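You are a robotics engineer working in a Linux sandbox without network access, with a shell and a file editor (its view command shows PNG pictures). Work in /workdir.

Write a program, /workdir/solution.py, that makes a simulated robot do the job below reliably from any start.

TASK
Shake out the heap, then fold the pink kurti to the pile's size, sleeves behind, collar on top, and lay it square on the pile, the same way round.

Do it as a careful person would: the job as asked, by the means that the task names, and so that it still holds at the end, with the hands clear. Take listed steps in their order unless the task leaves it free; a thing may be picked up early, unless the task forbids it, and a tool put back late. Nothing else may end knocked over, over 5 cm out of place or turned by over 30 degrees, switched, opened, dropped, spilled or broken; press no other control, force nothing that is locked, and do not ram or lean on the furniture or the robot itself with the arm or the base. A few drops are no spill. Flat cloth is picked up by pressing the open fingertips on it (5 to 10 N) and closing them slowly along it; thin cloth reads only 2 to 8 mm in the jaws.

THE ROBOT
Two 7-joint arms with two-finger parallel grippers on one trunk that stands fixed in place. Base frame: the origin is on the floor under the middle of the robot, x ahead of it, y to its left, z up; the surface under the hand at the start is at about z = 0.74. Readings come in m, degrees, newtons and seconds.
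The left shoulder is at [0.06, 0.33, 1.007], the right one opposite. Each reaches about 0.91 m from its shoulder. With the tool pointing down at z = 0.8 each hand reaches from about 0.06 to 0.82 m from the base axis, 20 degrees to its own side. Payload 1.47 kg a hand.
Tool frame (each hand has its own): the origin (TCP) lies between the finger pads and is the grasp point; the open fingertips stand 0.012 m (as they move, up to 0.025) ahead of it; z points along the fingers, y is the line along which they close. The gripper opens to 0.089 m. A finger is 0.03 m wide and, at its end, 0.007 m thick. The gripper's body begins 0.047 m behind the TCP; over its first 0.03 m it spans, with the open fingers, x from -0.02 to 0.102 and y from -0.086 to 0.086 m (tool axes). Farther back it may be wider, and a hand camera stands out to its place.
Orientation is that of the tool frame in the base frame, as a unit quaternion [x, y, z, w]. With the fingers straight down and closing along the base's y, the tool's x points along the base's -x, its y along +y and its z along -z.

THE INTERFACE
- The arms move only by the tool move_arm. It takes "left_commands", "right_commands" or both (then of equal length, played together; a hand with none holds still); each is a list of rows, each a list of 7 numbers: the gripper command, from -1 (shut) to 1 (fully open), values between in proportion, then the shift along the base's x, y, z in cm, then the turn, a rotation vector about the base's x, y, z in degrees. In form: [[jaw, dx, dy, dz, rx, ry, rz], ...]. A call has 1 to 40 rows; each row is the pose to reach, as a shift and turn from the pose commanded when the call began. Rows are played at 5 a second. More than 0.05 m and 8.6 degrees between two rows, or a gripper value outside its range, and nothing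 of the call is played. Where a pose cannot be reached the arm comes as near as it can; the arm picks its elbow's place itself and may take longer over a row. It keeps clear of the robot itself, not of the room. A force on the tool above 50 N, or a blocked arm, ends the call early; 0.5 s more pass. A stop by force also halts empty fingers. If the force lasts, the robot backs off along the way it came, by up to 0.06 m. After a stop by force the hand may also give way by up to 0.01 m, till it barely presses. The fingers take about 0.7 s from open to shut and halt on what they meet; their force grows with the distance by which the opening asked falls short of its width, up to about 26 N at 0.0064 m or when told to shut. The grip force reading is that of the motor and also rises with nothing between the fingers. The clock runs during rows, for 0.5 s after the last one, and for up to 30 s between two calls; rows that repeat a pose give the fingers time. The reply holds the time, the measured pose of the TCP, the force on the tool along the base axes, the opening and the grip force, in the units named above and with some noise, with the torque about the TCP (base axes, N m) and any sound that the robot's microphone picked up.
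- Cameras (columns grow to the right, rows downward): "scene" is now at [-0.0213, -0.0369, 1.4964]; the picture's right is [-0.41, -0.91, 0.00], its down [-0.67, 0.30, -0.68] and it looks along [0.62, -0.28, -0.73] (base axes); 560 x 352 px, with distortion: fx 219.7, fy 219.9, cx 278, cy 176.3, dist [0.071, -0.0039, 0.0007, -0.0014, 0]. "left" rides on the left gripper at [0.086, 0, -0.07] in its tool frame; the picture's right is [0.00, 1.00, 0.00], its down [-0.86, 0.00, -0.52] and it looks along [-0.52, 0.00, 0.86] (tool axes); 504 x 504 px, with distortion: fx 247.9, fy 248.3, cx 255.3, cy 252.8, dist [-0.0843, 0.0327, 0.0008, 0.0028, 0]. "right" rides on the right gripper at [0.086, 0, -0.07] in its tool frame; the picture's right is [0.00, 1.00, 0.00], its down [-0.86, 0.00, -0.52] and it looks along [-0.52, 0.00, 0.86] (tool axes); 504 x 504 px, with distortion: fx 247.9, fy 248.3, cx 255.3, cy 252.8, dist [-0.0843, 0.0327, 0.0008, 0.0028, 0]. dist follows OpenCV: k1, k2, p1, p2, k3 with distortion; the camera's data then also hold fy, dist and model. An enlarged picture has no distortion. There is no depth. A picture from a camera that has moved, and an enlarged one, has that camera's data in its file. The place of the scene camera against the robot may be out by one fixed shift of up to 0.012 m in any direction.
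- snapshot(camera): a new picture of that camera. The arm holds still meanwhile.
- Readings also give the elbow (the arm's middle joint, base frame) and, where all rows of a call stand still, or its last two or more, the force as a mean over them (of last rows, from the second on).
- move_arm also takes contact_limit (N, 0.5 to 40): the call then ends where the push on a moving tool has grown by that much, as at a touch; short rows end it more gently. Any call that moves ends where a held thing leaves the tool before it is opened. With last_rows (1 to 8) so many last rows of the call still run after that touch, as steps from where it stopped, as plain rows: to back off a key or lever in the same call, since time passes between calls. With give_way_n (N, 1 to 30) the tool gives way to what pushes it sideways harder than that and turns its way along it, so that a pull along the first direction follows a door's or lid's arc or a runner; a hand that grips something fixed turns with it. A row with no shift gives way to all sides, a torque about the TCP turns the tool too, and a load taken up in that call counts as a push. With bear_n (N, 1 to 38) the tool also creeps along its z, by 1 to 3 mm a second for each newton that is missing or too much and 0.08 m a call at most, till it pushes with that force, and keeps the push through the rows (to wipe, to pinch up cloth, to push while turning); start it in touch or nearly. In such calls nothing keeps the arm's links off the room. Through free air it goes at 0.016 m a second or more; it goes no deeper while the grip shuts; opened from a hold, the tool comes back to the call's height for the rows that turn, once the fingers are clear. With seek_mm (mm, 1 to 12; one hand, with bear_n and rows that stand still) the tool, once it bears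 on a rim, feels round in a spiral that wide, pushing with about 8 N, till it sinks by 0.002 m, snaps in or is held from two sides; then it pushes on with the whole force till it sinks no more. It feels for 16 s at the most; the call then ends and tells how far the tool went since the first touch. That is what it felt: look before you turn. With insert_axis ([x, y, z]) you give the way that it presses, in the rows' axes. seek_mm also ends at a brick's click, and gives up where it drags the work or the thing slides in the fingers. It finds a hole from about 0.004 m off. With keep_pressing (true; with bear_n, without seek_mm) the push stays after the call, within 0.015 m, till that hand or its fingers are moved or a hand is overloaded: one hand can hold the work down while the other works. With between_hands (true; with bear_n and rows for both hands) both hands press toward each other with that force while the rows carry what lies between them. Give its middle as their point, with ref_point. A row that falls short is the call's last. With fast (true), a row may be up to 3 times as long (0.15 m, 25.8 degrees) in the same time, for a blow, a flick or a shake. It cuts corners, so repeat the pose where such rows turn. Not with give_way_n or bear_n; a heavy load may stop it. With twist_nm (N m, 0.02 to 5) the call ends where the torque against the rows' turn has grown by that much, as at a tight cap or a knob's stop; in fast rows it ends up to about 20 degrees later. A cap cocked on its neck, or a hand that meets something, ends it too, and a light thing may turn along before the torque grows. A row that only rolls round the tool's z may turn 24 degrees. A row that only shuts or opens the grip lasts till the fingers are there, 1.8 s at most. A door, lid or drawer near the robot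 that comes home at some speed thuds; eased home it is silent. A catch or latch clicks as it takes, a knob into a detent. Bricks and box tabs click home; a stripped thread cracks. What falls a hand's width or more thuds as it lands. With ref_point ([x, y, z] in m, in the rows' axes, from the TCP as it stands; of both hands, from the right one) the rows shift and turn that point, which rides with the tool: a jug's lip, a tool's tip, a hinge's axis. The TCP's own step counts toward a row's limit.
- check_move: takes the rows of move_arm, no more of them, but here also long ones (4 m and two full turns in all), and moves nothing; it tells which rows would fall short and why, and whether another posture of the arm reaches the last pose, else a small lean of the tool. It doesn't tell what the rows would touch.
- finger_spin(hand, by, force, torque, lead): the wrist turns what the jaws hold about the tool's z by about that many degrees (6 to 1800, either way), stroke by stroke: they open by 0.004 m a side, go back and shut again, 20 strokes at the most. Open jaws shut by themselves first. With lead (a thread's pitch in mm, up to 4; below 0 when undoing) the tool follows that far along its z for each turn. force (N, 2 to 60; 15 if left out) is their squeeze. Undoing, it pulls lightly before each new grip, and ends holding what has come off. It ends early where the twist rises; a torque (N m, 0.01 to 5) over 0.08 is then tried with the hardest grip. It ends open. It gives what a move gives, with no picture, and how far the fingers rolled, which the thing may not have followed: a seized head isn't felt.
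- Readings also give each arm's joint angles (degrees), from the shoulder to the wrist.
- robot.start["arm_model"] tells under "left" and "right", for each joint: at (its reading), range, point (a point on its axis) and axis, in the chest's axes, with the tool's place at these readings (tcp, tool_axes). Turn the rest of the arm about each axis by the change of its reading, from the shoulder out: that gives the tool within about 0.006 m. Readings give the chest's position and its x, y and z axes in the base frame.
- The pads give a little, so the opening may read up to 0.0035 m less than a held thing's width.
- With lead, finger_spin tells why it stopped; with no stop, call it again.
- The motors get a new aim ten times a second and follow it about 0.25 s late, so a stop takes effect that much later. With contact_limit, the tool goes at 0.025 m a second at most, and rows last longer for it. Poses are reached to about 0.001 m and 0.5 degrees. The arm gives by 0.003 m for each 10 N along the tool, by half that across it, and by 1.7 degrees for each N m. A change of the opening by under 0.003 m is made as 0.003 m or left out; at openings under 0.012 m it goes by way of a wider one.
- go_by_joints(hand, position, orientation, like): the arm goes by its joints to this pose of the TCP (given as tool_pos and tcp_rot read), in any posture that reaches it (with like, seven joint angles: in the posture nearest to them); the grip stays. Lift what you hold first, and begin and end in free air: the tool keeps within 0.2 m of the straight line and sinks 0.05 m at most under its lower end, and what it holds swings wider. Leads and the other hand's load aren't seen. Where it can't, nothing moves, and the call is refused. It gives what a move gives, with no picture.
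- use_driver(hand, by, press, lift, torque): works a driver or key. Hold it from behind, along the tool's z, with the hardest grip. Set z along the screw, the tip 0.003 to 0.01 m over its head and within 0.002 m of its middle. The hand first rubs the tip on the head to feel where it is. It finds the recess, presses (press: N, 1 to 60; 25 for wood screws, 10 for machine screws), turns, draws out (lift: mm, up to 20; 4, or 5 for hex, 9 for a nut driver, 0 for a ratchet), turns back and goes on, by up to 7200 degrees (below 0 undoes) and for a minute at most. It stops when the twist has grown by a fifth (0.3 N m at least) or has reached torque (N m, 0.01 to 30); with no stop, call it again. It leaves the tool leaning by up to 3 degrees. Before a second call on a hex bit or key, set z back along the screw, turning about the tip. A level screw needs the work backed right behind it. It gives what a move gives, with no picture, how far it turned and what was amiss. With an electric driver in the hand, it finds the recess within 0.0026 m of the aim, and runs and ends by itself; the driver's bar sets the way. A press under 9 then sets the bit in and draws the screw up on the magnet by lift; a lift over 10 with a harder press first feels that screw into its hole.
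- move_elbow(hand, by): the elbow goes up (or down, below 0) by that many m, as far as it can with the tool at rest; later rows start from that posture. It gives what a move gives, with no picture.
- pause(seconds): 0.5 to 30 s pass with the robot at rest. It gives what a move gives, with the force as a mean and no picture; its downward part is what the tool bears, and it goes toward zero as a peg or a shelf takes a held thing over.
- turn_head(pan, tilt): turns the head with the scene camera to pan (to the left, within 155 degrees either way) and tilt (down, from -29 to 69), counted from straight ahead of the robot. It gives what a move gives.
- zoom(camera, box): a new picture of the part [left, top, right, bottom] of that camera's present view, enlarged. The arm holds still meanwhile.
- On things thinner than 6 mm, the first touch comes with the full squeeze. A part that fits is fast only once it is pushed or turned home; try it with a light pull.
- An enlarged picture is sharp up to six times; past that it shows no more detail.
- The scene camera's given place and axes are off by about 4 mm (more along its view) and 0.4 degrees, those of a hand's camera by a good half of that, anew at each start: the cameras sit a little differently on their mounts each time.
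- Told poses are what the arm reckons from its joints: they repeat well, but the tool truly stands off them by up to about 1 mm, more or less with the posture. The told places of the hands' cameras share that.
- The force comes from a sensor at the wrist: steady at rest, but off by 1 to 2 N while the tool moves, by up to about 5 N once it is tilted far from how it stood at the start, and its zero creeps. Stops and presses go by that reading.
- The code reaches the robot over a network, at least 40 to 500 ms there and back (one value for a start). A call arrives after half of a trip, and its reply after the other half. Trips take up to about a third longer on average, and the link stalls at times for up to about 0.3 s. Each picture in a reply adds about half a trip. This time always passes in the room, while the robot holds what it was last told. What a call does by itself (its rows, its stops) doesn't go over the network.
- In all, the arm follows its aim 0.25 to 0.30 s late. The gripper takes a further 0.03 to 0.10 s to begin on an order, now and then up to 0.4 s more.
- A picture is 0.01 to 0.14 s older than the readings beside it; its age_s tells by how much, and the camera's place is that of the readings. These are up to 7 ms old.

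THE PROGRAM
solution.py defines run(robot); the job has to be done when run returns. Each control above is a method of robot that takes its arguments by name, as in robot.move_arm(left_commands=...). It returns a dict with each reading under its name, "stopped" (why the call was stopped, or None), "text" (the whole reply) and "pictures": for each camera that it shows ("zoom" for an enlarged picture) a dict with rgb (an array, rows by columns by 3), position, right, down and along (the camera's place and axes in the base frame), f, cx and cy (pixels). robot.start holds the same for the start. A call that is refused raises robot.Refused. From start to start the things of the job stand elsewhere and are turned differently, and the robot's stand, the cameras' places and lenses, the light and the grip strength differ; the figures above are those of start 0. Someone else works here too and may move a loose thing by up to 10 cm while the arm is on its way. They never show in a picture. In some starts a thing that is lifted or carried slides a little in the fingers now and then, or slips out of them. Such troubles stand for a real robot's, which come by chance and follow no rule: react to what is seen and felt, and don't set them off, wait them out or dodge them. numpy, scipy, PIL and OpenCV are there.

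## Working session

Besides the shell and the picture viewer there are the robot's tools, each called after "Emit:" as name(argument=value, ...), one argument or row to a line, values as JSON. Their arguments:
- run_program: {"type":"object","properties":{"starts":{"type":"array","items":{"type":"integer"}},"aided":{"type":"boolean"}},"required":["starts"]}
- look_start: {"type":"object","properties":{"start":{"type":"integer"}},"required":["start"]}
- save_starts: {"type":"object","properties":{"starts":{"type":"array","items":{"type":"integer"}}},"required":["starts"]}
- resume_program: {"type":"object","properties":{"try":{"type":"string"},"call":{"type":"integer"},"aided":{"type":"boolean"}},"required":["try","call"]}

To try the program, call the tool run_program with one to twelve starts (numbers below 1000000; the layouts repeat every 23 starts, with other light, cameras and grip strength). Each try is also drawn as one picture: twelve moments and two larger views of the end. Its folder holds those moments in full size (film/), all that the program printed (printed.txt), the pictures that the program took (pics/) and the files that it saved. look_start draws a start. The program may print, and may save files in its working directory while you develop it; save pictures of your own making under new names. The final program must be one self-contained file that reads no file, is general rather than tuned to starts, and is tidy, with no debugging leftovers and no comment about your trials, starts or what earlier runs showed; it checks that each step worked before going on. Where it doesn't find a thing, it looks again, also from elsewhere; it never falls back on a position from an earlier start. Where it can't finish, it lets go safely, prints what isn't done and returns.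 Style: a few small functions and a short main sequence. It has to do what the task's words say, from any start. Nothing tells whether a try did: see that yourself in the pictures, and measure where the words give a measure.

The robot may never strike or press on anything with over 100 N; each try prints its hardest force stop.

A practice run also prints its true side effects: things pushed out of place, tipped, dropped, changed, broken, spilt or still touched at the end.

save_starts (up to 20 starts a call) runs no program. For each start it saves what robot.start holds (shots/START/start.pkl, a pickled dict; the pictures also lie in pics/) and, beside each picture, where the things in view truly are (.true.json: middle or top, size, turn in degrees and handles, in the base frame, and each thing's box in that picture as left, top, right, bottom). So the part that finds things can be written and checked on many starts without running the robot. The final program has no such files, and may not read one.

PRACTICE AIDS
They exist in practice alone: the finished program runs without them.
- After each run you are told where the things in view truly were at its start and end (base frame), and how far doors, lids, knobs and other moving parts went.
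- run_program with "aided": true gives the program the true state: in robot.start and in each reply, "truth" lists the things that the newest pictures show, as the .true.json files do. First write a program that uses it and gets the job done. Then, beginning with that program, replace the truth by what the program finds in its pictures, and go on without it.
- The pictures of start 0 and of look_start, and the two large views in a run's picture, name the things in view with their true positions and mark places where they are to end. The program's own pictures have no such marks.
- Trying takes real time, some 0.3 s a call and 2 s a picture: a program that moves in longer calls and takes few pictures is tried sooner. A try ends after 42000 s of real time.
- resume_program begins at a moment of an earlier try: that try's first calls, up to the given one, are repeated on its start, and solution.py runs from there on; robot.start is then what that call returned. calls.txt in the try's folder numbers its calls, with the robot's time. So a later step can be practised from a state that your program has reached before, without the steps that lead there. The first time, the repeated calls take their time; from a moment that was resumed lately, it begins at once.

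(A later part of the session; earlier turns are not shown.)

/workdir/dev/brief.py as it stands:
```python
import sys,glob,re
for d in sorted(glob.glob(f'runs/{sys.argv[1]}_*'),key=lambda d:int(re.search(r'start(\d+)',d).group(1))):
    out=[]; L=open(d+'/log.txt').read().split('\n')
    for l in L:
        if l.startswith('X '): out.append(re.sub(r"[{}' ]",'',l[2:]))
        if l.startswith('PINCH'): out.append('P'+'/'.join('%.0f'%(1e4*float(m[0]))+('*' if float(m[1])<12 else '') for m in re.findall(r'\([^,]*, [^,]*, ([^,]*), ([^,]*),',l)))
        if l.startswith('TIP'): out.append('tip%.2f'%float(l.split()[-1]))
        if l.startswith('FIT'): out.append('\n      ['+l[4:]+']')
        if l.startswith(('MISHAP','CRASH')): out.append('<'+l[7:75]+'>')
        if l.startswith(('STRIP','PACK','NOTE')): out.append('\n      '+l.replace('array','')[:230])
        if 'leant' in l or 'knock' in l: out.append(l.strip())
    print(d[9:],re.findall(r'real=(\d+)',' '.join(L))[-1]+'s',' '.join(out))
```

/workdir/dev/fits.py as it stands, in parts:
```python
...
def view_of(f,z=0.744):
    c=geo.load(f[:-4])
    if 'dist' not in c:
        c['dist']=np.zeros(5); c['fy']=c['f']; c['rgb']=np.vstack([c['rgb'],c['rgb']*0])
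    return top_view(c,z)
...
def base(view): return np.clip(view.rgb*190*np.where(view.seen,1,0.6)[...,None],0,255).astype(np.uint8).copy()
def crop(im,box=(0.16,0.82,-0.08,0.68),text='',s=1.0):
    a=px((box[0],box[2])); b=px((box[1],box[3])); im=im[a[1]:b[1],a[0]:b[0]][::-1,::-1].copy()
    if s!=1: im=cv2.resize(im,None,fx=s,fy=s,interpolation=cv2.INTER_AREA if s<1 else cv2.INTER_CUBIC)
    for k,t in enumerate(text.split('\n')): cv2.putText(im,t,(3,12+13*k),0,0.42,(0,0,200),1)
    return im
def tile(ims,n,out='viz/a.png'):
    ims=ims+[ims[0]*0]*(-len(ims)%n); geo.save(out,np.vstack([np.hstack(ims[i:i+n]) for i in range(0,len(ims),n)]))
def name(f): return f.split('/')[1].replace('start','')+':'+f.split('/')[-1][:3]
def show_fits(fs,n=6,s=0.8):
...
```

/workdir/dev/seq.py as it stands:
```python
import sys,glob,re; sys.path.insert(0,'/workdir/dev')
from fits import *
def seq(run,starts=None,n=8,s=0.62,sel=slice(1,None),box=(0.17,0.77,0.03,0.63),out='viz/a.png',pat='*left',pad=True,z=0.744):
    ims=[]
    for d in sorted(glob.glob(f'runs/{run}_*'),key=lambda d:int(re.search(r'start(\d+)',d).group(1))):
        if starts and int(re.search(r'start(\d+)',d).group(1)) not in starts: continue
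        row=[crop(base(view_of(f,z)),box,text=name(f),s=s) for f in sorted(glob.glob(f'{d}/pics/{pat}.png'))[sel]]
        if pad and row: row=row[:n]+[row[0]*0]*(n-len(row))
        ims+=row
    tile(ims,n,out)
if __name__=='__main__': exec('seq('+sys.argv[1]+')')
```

```bash
cd /workdir; python3 dev/brief.py 014 | sed -E 's/\[[0-9. ]+\] //'
```

```text
start2 3731s u:0.165,order:A,fclose:90,hem_hands:1,carry_hands:2,cams:90,lean:0,sh:False P78* tip0.36 P44 
      [2 collar 0.56 -23 True hem 0.86 -178 body 0.52 sleeves 0.55] P67/70 
      [3 collar 0.65 -11 False hem 0.81 -6 body 0.72 sleeves 0.75] P70*/37 
      [4 collar 0.60 -5 False hem 0.97 -2 body 0.99 sleeves 0.79] P44* P33 P41 P41 
      STRIP [[-87, 91], [-93, 94], [-95, 91], [-95, 94], [-93, 94], [-87, 91]] P44* 
      PACK [[-91, 95], [-96, 94], [-98, 91]] P92/78
start6 4193s u:0.165,order:C,fclose:90,hem_hands:2,carry_hands:2,cams:0,lean:0,sh:True P77* tip0.34 P58* 
      [2 collar 0.30 22 False hem 0.49 -160 body 0.45 sleeves 0.26] P67* tip0.36 P67* 
      [4 collar 0.33 10 True hem 0.43 -160 body 0.46 sleeves 0.43] P45 tip0.40 P48 
      [6 collar 0.52 46 False hem 0.49 3 body 0.56 sleeves 0.54] P64*/83* 
      [7 collar 0.63 -4 False hem 0.95 -14 body 0.96 sleeves 0.56] P38* P38* P61 P38* P35* P45* 
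      STRIP [[-62, 102], [-66, 99], [-74, 97], [-78, 98], [-76, 97], [-73, 92]] P67*/0 <the cloth is not in the fingers>
start10 3056s u:0.165,order:B,fclose:0,hem_hands:2,carry_hands:1,cams:0,lean:15,sh:True P45 tip0.37 P45 
      [2 collar 0.33 16 True hem 0.86 -176 body 0.52 sleeves 0.30] P53/73 
      [3 collar 0.78 -7 False hem 0.78 -6 body 0.70 sleeves 0.87] P39/31 
      [4 collar 0.80 -5 False hem 0.96 -5 body 1.00 sleeves 0.95] P39 P45* P48* P45* 
      STRIP [[-58, 65], [-67, 64], [-79, 64], [-85, 61], [-85, 56], [-73, 53]] P17/0 <the cloth is not in the fingers>
start13 3934s u:0.165,order:D,fclose:0,hem_hands:2,carry_hands:2,cams:90,lean:15,sh:True P35 tip0.35 P80* 
      [2 collar 0.51 -34 True hem 0.82 174 body 0.56 sleeves 0.55] P80*/80* 
      [3 collar 0.54 -7 False hem 0.57 -6 body 0.69 sleeves 0.58] P56*/35 
      [4 collar 0.67 -13 False hem 0.95 -10 body 1.00 sleeves 0.76] P53*/35* P49* P63* 
      STRIP [[-63, 62], [-70, 58], [-78, 56], [-83, 54], [-82, 63], [-73, 73]] P46*/32* 
      PACK [[-64, 66], [-73, 70], [-83, 60]] P73/80*
start14 1868s u:0.165,order:B,fclose:90,hem_hands:2,carry_hands:2,cams:90,lean:15,sh:False P79* tip0.35 P43 
      [2 collar 0.60 50 True hem 0.75 -164 body 0.65 sleeves 0.58] P65/43 
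      [3 collar 0.55 8 False hem 0.80 -5 body 0.77 sleeves 0.52] <no cloth where it was expected> 
      [4 collar 0.55 8 False hem 0.80 -4 body 0.77 sleeves 0.52] <no cloth where it was expected> 
      [5 collar 0.55 8 False hem 0.80 -4 body 0.77 sleeves 0.52] <no cloth where it was expected> 
      [6 collar 0.55 8 False hem 0.80 -4 body 0.77 sleeves 0.52] <no cloth where it was expected> 
      [7 collar 0.55 8 False hem 0.80 -4 body 0.77 sleeves 0.52] <no cloth where it was expected> 
      [8 collar 0.55 8 False hem 0.80 -4 body 0.77 sleeves 0.52] <no cloth where it was expected>
start15 3892s u:0.165,order:C,fclose:90,hem_hands:2,carry_hands:1,cams:0,lean:0,sh:False P41 tip0.34 P65 
      [2 collar 0.41 20 False hem 0.57 -1 body 0.53 sleeves 0.30] P61 tip0.39 P48 
      [4 collar 0.54 42 False hem 0.60 -3 body 0.57 sleeves 0.50] P31/65* 
      [5 collar 0.55 -4 False hem 0.91 -14 body 0.95 sleeves 0.48] P41* P44* P44 P44* P24 P31 
      STRIP [[-90, 89], [-88, 87], [-87, 85], [-82, 89], [-79, 92], [-73, 92]] P51*/44* 
      PACK [[-85, 88], [-91, 86], [-94, 84]] P75* <an arm fell short>
start18 4023s u:0.165,order:A,fclose:0,hem_hands:2,carry_hands:2,cams:90,lean:0,sh:True P68* tip0.36 P68* 
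      [2 collar 0.30 18 True hem 0.89 -174 body 0.51 sleeves 0.33] P65/65 
      [3 collar 0.65 -10 False hem 0.80 -7 body 0.70 sleeves 0.79] P65*/36 
      [4 collar 0.71 -2 False hem 0.96 -3 body 1.00 sleeves 0.82] P44* P68* P36 P56* 
      STRIP [[-53, 76], [-45, 71], [-48, 69], [-66, 72], [-79, 69], [-85, 65]] P44*/15* 
      PACK [[-57, 78], [-86, 71], [-74, 73]] P77/83
start21 3406s u:0.165,order:B,fclose:90,hem_hands:1,carry_hands:2,cams:90,lean:15,sh:True P65* tip0.37 P56* 
      [2 collar 0.43 24 False hem 0.54 3 body 0.54 sleeves 0.25] P56* tip0.41 P65 
      [4 collar 0.34 42 False hem 0.50 -142 body 0.51 sleeves 0.31] P31 tip0.41 P65* 
      [6 collar 0.41 29 False hem 0.55 12 body 0.50 sleeves 0.43] P53 tip0.41 P43 
      [8 collar 0.59 49 False hem 0.51 7 body 0.59 sleeves 0.57]
start25 3959s u:0.165,order:D,fclose:90,hem_hands:2,carry_hands:1,cams:45,lean:15,sh:True P68* tip0.33 P81* 
      [2 collar 0.38 3 False hem 0.68 -3 body 0.46 sleeves 0.33] P81* tip0.37 P75* 
      [4 collar 0.33 40 False hem 0.52 -141 body 0.52 sleeves 0.20] P75* tip0.38 P57* 
      [6 collar 0.43 24 False hem 0.62 5 body 0.54 sleeves 0.35] P81* tip0.36 P83* 
      [8 collar 0.19 -32 False hem 0.52 -132 body 0.48 sleeves 0.18]
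start29 3177s u:0.165,order:C,fclose:0,hem_hands:1,carry_hands:2,cams:45,lean:0,sh:True P64* tip0.35 P70* 
      [2 collar 0.35 30 False hem 0.48 -10 body 0.52 sleeves 0.26] P77* tip0.40 P70* 
      [4 collar 0.47 37 True hem 0.58 -147 body 0.54 sleeves 0.35] P83*/80* 
      [5 collar 0.49 8 False hem 0.75 -17 body 0.84 sleeves 0.47] <no cloth where it was expected> 
      [6 collar 0.49 8 False hem 0.75 -17 body 0.84 sleeves 0.47] <no cloth where it was expected> 
      [7 collar 0.49 8 False hem 0.75 -17 body 0.84 sleeves 0.47] <no cloth where it was expected> 
      [8 collar 0.49 8 False hem 0.75 -17 body 0.84 sleeves 0.47] <no cloth where it was expected>
start36 3651s u:0.165,order:A,fclose:90,hem_hands:2,carry_hands:1,cams:0,lean:0,sh:True P53* tip0.34 P79* 
      [2 collar 0.53 -31 True hem 0.90 177 body 0.58 sleeves 0.56] P89*/67 
      [3 collar 0.62 -13 False hem 0.86 -8 body 0.77 sleeves 0.64] P56*/65* 
      [4 collar 0.64 -1 False hem 0.80 0 body 0.99 sleeves 0.70] P43 P43 P43* P40 
      STRIP [[-77, 99], [-75, 99], [-75, 97], [-75, 99], [-75, 101], [-73, 91]] P48/19 
      PACK [-0.001  0.197] [[-77, 103], [-83, 107], [-71, 105]] P103 <an arm fell short>
start38 3407s u:0.165,order:D,fclose:90,hem_hands:1,carry_hands:2,cams:0,lean:15,sh:False P76* tip0.36 P59* 
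      [2 collar 0.52 10 True hem 0.83 -179 body 0.55 sleeves 0.21] P59/79 
      [3 collar 0.64 -7 False hem 0.81 -5 body 0.69 sleeves 0.72] P63/63 
      [4 collar 0.71 -8 False hem 0.94 -6 body 1.00 sleeves 0.79] P43/40* P50* P43* 
      STRIP [[-83, 104], [-84, 101], [-85, 98], [-84, 101], [-80, 99], [-77, 103]] P50* 
      PACK [[-84, 105], [-85, 101], [-85, 100], [-7, 98]] P0/0 <the cloth is not in the fingers>
```

```bash
cd /workdir; python3 dev/seq.py "'014',[2,13,18,10,36,38,15],n=9,s=0.62,sel=slice(2,None),box=(0.18,0.74,0.05,0.61)"
```

```text
(no output)
```

View /workdir/viz/a.png

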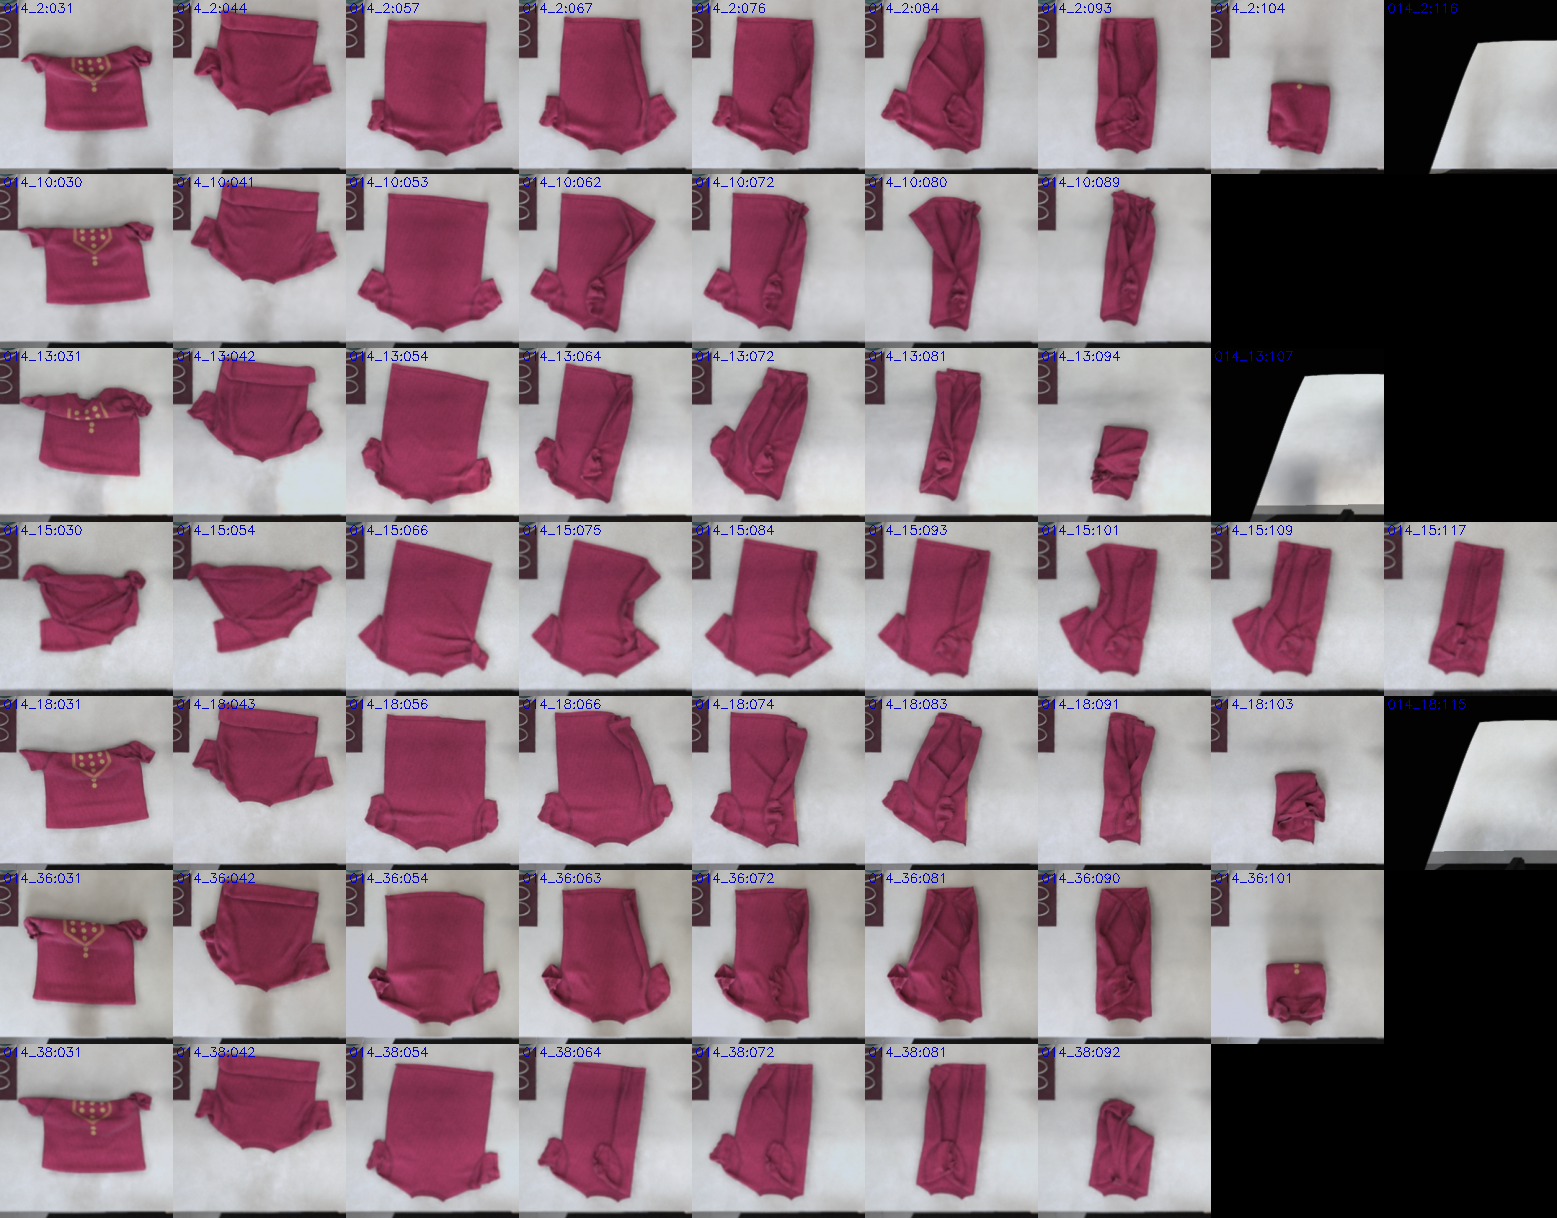

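View /workdir/runs/014_start2/film.png

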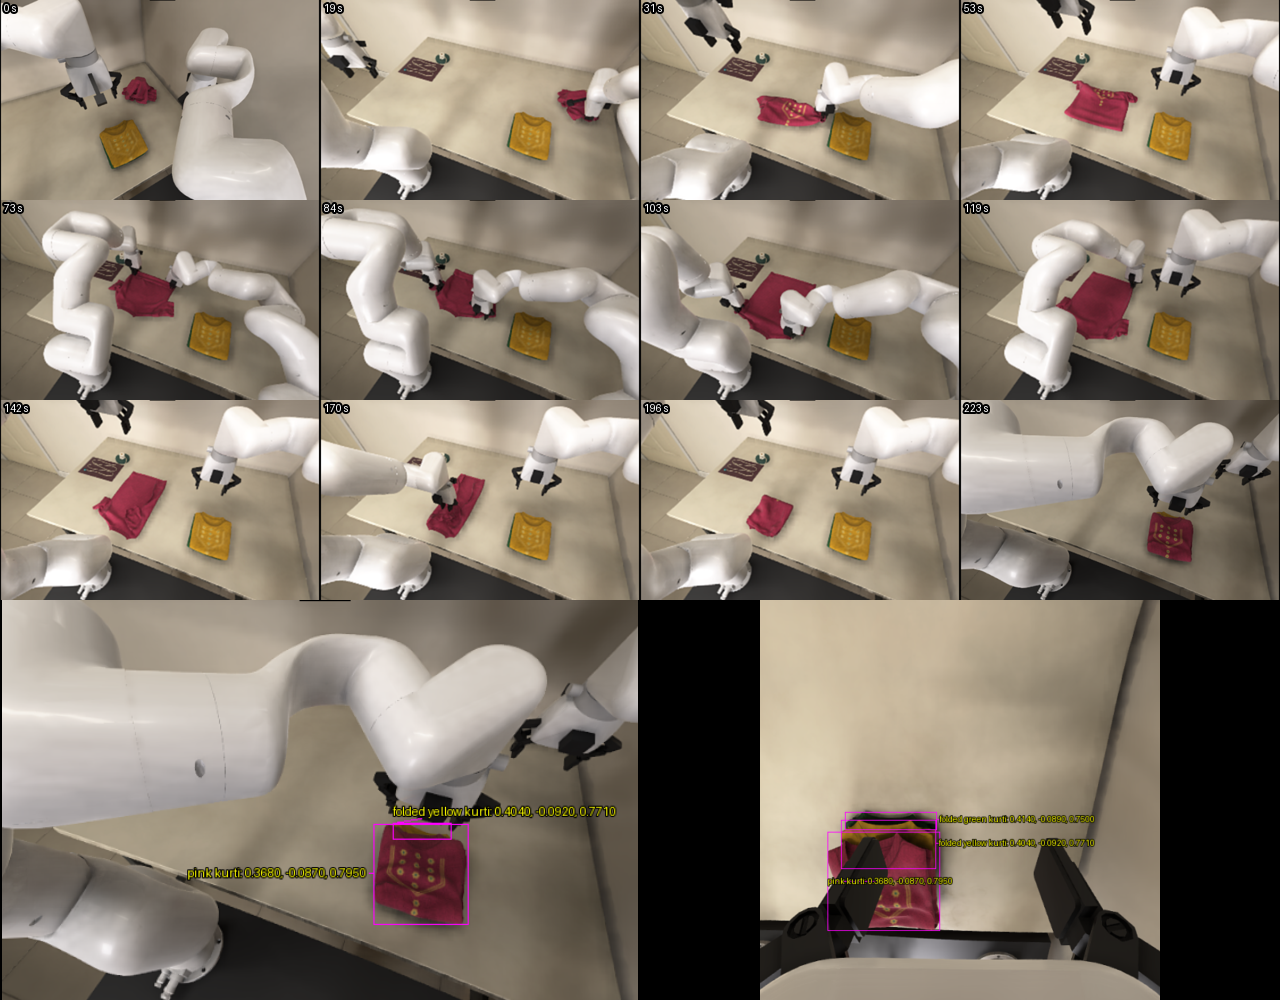

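```bash
cd /workdir; python3 - <<'E'
import sys,glob; sys.path.insert(0,'dev')
from fits import *
ims=[]
for s in (2,13,18):
    f=sorted(glob.glob(f'runs/014_start{s}/pics/*left.png'))
    ims.append(cv2.resize(crop(base(view_of(f[-2],0.755)),(0.2,0.54,0.16,0.5),name(f[-2])),(400,400),interpolation=cv2.INTER_CUBIC))
    g=sorted(glob.glob(f'runs/014_start{s}/pics/*scene.png'))[-1]
    ims.append(cv2.resize(cv2.imread(g)[0:300,200:500,::-1],(400,400),interpolation=cv2.INTER_CUBIC))
    ims.append(cv2.resize(crop(base(view_of(f[-1],0.79)),(0.24,0.6,-0.27,0.09),name(f[-1])),(400,400),interpolation=cv2.INTER_CUBIC))
tile(ims,3)
E
grep -v truth runs/014_start2/log.txt | cut -c1-200 | tail -32; grep -v truth runs/014_start15/log.txt | cut -c1-200 | tail -4
```

```text
    r [ 0.45  -0.02   1.     0.     0.     0.     0.089] err [0 0 0] F [0.1, 0.4, 0.0] w 0.0888 0.0 q [4, 5, 35, 105, -3, 71, 40] el [ 0.12 -0.3   1.3 ]
PACK [0.    0.226] [[-91, 95], [-96, 94], [-98, 91]]
[come_together<finish] t=198.3 real=3373 rows=5  stop=None
    l [ 0.452  0.452  0.909 87.918 -0.073 -1.999  0.05 ] err [-2  0 -6] F [-0.7, -0.1, -0.2] w 0.0496 0.0 q [-47, -10, 28, 133, 7, 56, 64] el [0.08 0.31 1.3 ]
    r [  0.447   0.183   0.909 -92.082   0.073   1.999   0.05 ] err [ 0  1 -1] F [0.0, 0.1, -0.2] w 0.0496 0.1 q [37, 37, 23, 74, -14, 70, 152] el [ 0.22 -0.18  1.21]
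[pinch<finish] t=200.4 real=3375 rows=2  stop=None
    l [ 0.452  0.382  0.819 87.918 -0.073 -1.999  0.05 ] err [-2  0 -5] F [-0.3, 0.6, 0.0] w 0.0496 0.1 q [-42, -2, 34, 143, 5, 39, 76] el [0.1  0.33 1.3 ]
    r [  0.447   0.253   0.819 -92.082   1.18    3.664   0.05 ] err [0 1 1] F [0.1, 0.2, 0.1] w 0.0496 0.0 q [45, 53, 20, 62, -17, 64, 156] el [ 0.24 -0.13  1.14]
[pinch<finish] t=202.5 real=3400 rows=2  stop=None
    l [ 0.452  0.382  0.753 87.918 -0.073 -1.999  0.05 ] err [-2  0 -4] F [-0.7, 1.0, 4.8] w 0.05 0.6 q [-41, 10, 31, 145, -8, 27, 84] el [0.15 0.37 1.29]
    r [  0.447   0.253   0.753 -92.082   1.18    3.664   0.05 ] err [0 1 0] F [0.0, 0.4, 1.3] w 0.05 0.1 q [44, 58, 21, 64, -20, 58, 157] el [ 0.25 -0.13  1.12]
[pinch<finish] t=206.2 real=3486 rows=6 bear stop=None
    l [ 0.452  0.382  0.753 87.918 -0.073 -1.999  0.   ] err [-2 -1 -4] F [-1.6, 0.2, 6.7] w 0.0092 28.1 q [-41, 10, 31, 145, -7, 27, 84] el [0.15 0.37 1.29]
    r [  0.447   0.253   0.753 -92.082   1.18    3.664   0.   ] err [ 1  2 -4] F [-0.6, -0.1, 6.9] w 0.0078 26.8 q [44, 58, 20, 64, -20, 57, 157] el [ 0.24 -0.12  1.12]
PINCH {'left': (0.05, 0.749, 0.0092, 28.1, 6.7), 'right': (0.05, 0.7489, 0.0078, 26.8, 6.9)}
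HOLD {'left': (0.0092, 28.1), 'right': (0.0078, 26.8)}
[finish] t=211.5 real=3589 rows=21  stop=None
    l [ 0.534 -0.025  1.042 91.     0.035 -2.     0.   ] err [-1  0 -3] F [0.0, 0.4, 0.3] w 0.0092 27.3 q [-105, -35, 119, 70, 32, 90, 111] el [0.15 0.16 1.23]
    r [  0.537  -0.155   1.042 -89.     -0.035   2.      0.   ] err [-1 -1 -5] F [-0.1, 0.4, -0.5] w 0.0078 27.3 q [11, 5, 8, 96, 1, 79, 108] el [ 0.13 -0.31  1.29]
[finish] t=216.3 real=3689 rows=17  stop=None
    l [ 0.299 -0.029  0.796 91.     0.035 -2.     0.   ] err [ 1  0 -1] F [1.9, 1.0, 5.9] w 0.0096 28.0 q [-52, -19, 108, 136, 31, 39, 125] el [0.03 0.21 1.28]
    r [  0.302  -0.159   0.796 -89.     -0.035   2.      0.   ] err [ 2  0 -2] F [2.8, -0.5, 7.3] w 0.0081 27.8 q [20, -19, 16, 164, 12, 34, 114] el [ 0.01 -0.33  1.3 ]
HOLD {'left': (0.0096, 28.0), 'right': (0.0081, 27.8)}
[let_go<finish] t=218.3 real=3723 rows=5  stop=None
    l [ 0.299 -0.029  0.876 91.     0.035 -2.     0.05 ] err [-1  1 -3] F [0.1, 0.6, 0.3] w 0.0496 0.0 q [-24, -17, 78, 133, 23, 51, 130] el [0.01 0.25 1.29]
    r [  0.302  -0.159   0.876 -89.     -0.035   2.      0.05 ] err [-1 -1 -6] F [0.0, -0.1, -0.3] w 0.0503 0.0 q [20, -32, 15, 158, 12, 52, 114] el [-0.05 -0.35  1.28]
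[part_hands<finish] t=219.6 real=3729 rows=2  stop=None
    l [ 0.339  0.091  0.956 91.     0.035 -2.     0.05 ] err [ 0  0 -2] F [0.2, 0.7, 0.1] w 0.0496 0.1 q [-12, -31, 44, 136, 25, 68, 110] el [-0.05  0.27  1.28]
    r [  0.382  -0.159   0.956 -89.     -0.035   2.      0.05 ] err [ 0 -1 -6] F [0.1, 0.2, -0.4] w 0.0503 0.1 q [14, -22, 11, 137, 7, 64, 111] el [-0.   -0.34  1.3 ]
[finish] t=222.3 real=3731 rows=5  stop=None
    l [ 0.331 -0.032  1.05   0.    12.     0.     0.089] err [-1  0 -2] F [0.1, 0.3, 0.4] w 0.0888 0.0 q [4, -17, 48, 116, 4, 69, 51] el [0.  0.3 1.3]
    r [ 0.6   -0.24   1.     0.    11.837  1.973  0.089] err [-2  1 -5] F [0.4, 0.6, 0.3] w 0.0888 0.0 q [10, 4, -1, 110, 0, 54, 10] el [ 0.13 -0.32  1.3 ]
[finish] t=245.5 real=3892 rows=21  stop=None
    l [ 0.57  -0.073  1.042 10.     6.281 -4.955  0.   ] err [-82 134   0] F [-3.9, 12.0, 1.3] w 0.0031 25.0 q [11, 4, 22, 96, -1, 80, 36] el [0.13 0.3  1.3 ]
   !! left hand out of reach, approached as far as the arm can: row 18 (row 18: the arm would meet the other arm; short by 0.033 m and 1.0 degrees)
MISHAP an arm fell short
```

View /workdir/viz/a.png

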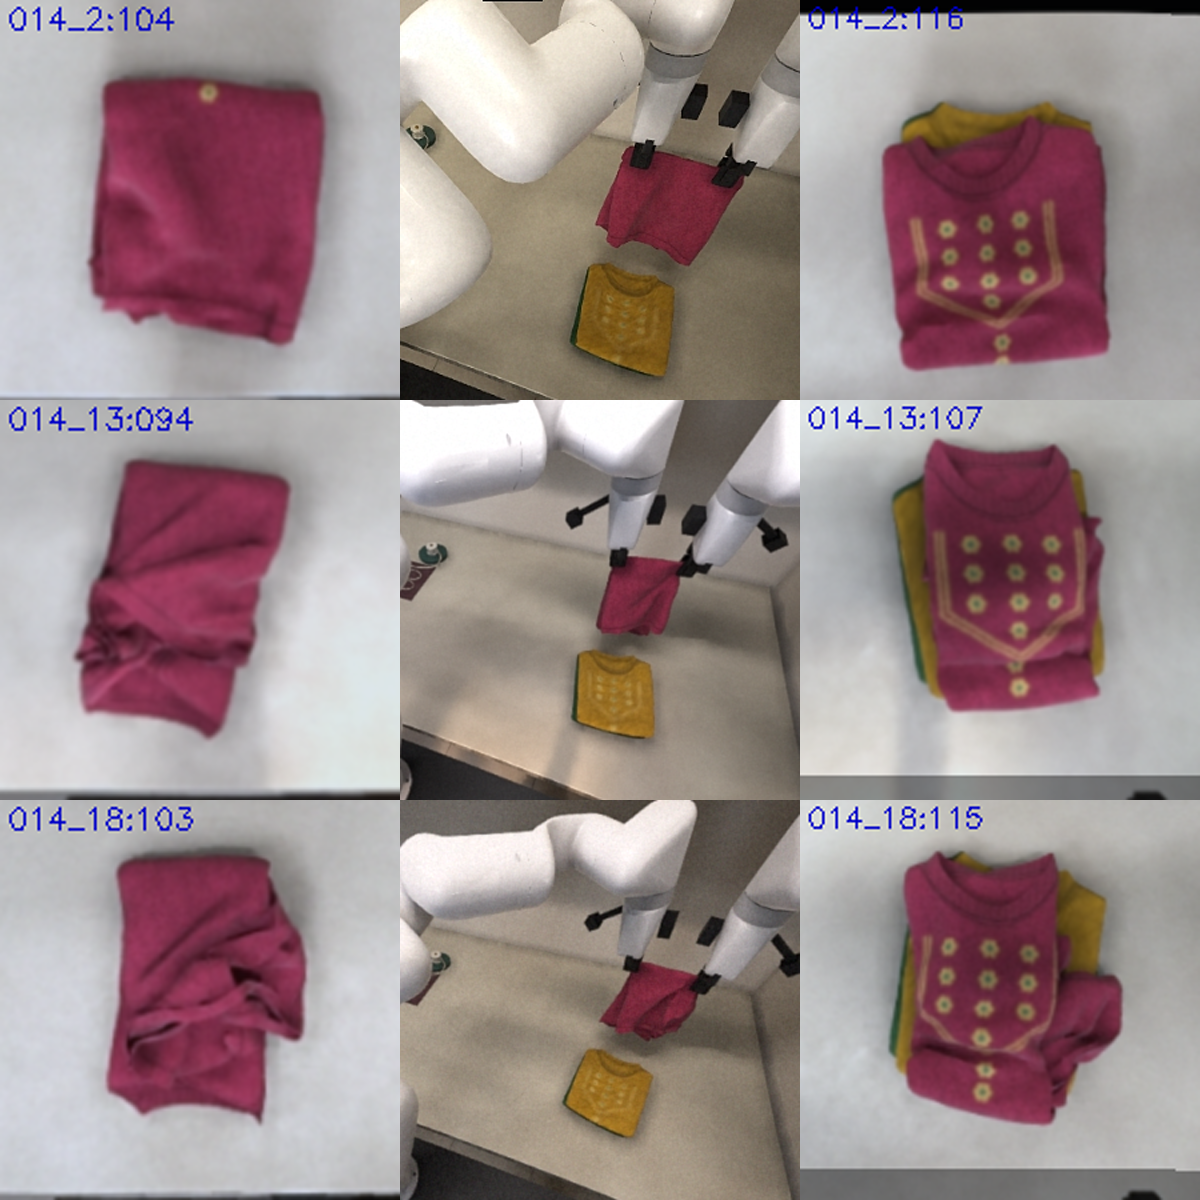

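```bash
cd /workdir; for s in 2 13 18; do grep truth runs/014_start$s/log.txt | tail -3 | sed -E "s/.*'neck'/neck/"; done; for r in runs/010* runs/012* runs/014*; do grep truth $r/log.txt | head -3 | sed -E "s/.*'centre': //" | uniq | tr '\n' ' ' | awk -v r=$r 'NF>3{print r,$0}'; done; grep -h -A2 "shake<lay_out<lay_by_shoulders" runs/014_start{2,10,18}/log.txt | grep -o "F \[.*\] w [0-9. ]*"; python3 - <<'E'
import sys,glob; sys.path.insert(0,'dev')
from fits import *
fs=[]
for s,idx in ((6,[2,4,6]),(15,[2,4]),(21,[2,4,6,8]),(25,[2,4,6,8]),(29,[2,4,5]),(14,[2,3])):
    f=sorted(glob.glob(f'runs/014_start{s}/pics/*left.png')); fs+=[f[i] for i in idx if i<len(f)]
show_fits(fs,6,0.68)
im=cv2.imread(sorted(glob.glob('runs/014_start2/pics/*left.png'))[-1])[60:330,170:440]
cv2.imwrite('viz/b.png',cv2.resize(im,None,fx=3,fy=3,interpolation=cv2.INTER_CUBIC))
E
```

```text
neck: [0.26, 0.338, 0.742], 'lies_open': 0.53, 'top_z': 0.777, 'centre': [0.456, 0.324, 0.747]}
neck: [0.27, 0.335, 0.742], 'lies_open': 0.27, 'top_z': 0.787, 'centre': [0.375, 0.325, 0.753]}
neck: [0.475, -0.067, 0.786], 'lies_open': 0.27, 'top_z': 0.822, 'centre': [0.368, -0.087, 0.795]}
neck: [0.26, 0.379, 0.742], 'lies_open': 0.39, 'top_z': 0.788, 'centre': [0.45, 0.338, 0.752]}
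neck: [0.26, 0.377, 0.742], 'lies_open': 0.22, 'top_z': 0.81, 'centre': [0.386, 0.353, 0.759]}
neck: [0.549, -0.082, 0.782], 'lies_open': 0.23, 'top_z': 0.831, 'centre': [0.42, -0.092, 0.801]}
neck: [0.272, 0.322, 0.742], 'lies_open': 0.37, 'top_z': 0.796, 'centre': [0.456, 0.322, 0.752]}
neck: [0.274, 0.32, 0.742], 'lies_open': 0.22, 'top_z': 0.814, 'centre': [0.394, 0.325, 0.759]}
neck: [0.534, -0.087, 0.783], 'lies_open': 0.24, 'top_z': 0.83, 'centre': [0.416, -0.087, 0.8]}
F [-0.9, -0.2, 1.6] w 0.0048 28.2 
F [-1.1, 0.9, 2.6] w 0.0037 28.1 
F [-3.0, -2.0, 1.3] w 0.0039 17.1 
F [-4.3, 0.5, 7.8] w 0.0031 27.8 
F [0.2, -0.2, -0.5] w 0.006 3.5 
F [-0.2, -0.3, -0.5] w 0.0036 28.4 
```

View /workdir/viz/a.png

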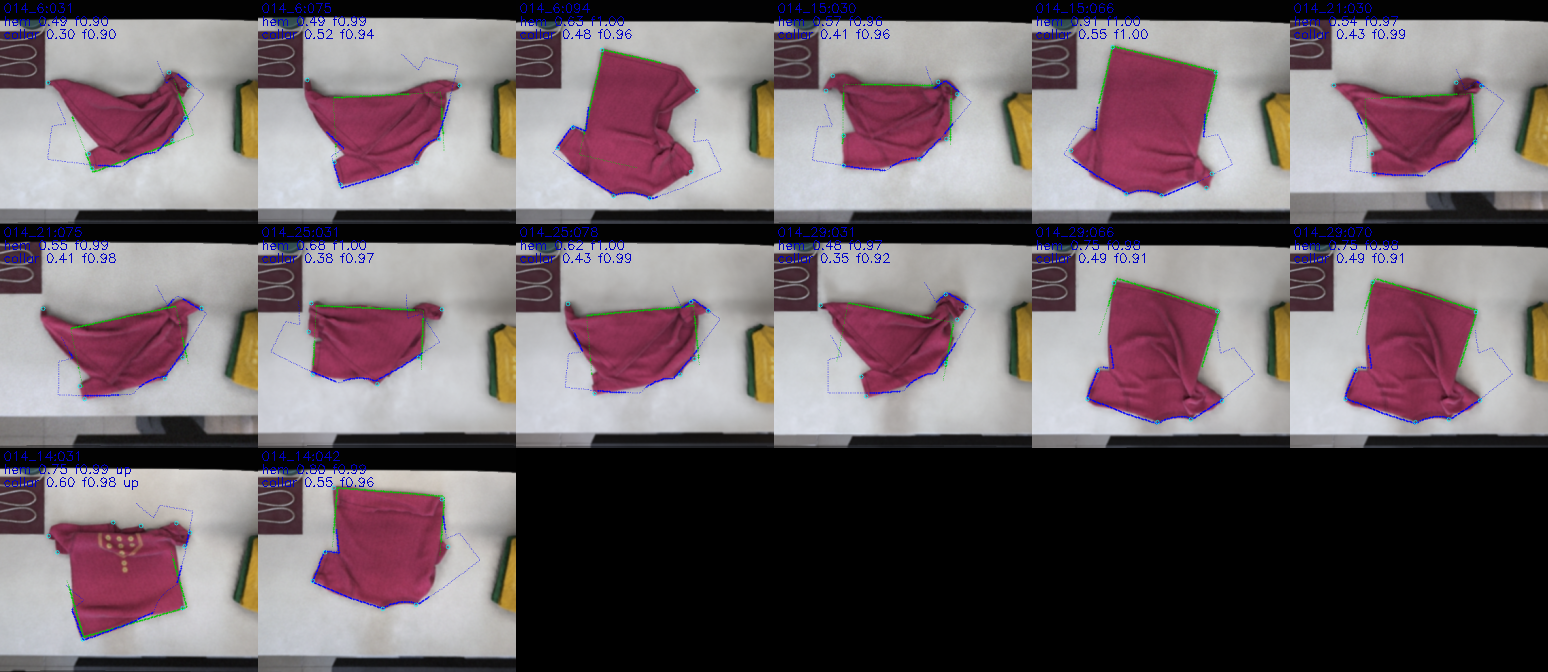

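```bash
cd /workdir; for s in 2 15 36 38 6 10; do echo -n "$s: "; grep truth runs/014_start$s/log.txt | sed -E "s/.*'top_z': ([0-9.]+).*/\1/" | tail -9 | tr '\n' ' '; echo; done; python3 - <<'E'
import sys,glob; sys.path.insert(0,'dev')
from fits import *
ims=[]
for s,idx in ((2,[67,76,84,93]),(15,[84,93,109,117]),(38,[54,64,72,81])):
    for i in idx:
        f=f'runs/014_start{s}/pics/{i:03d}_left.png'; v=view_of(f); v.rgb=v.rgb**0.8*1.25
        ims.append(crop(base(v),(0.22,0.70,0.09,0.57),name(f),1.6))
tile(ims,4)
E
```

```text
2: 0.782 0.769 0.769 0.769 0.768 0.773 0.777 0.787 0.822 
15: 0.782 0.767 0.777 0.771 0.774 0.775 0.774 0.785 0.788 
36: 0.837 0.783 0.77 0.769 0.772 0.772 0.771 0.776 0.794 
38: 0.851 0.841 0.773 0.777 0.766 0.779 0.779 0.773 0.789 
6: 0.851 0.781 0.765 0.776 0.777 0.775 0.775 0.775 0.776 
10: 0.851 0.842 0.775 0.771 0.759 0.771 0.775 0.783 0.784 
```

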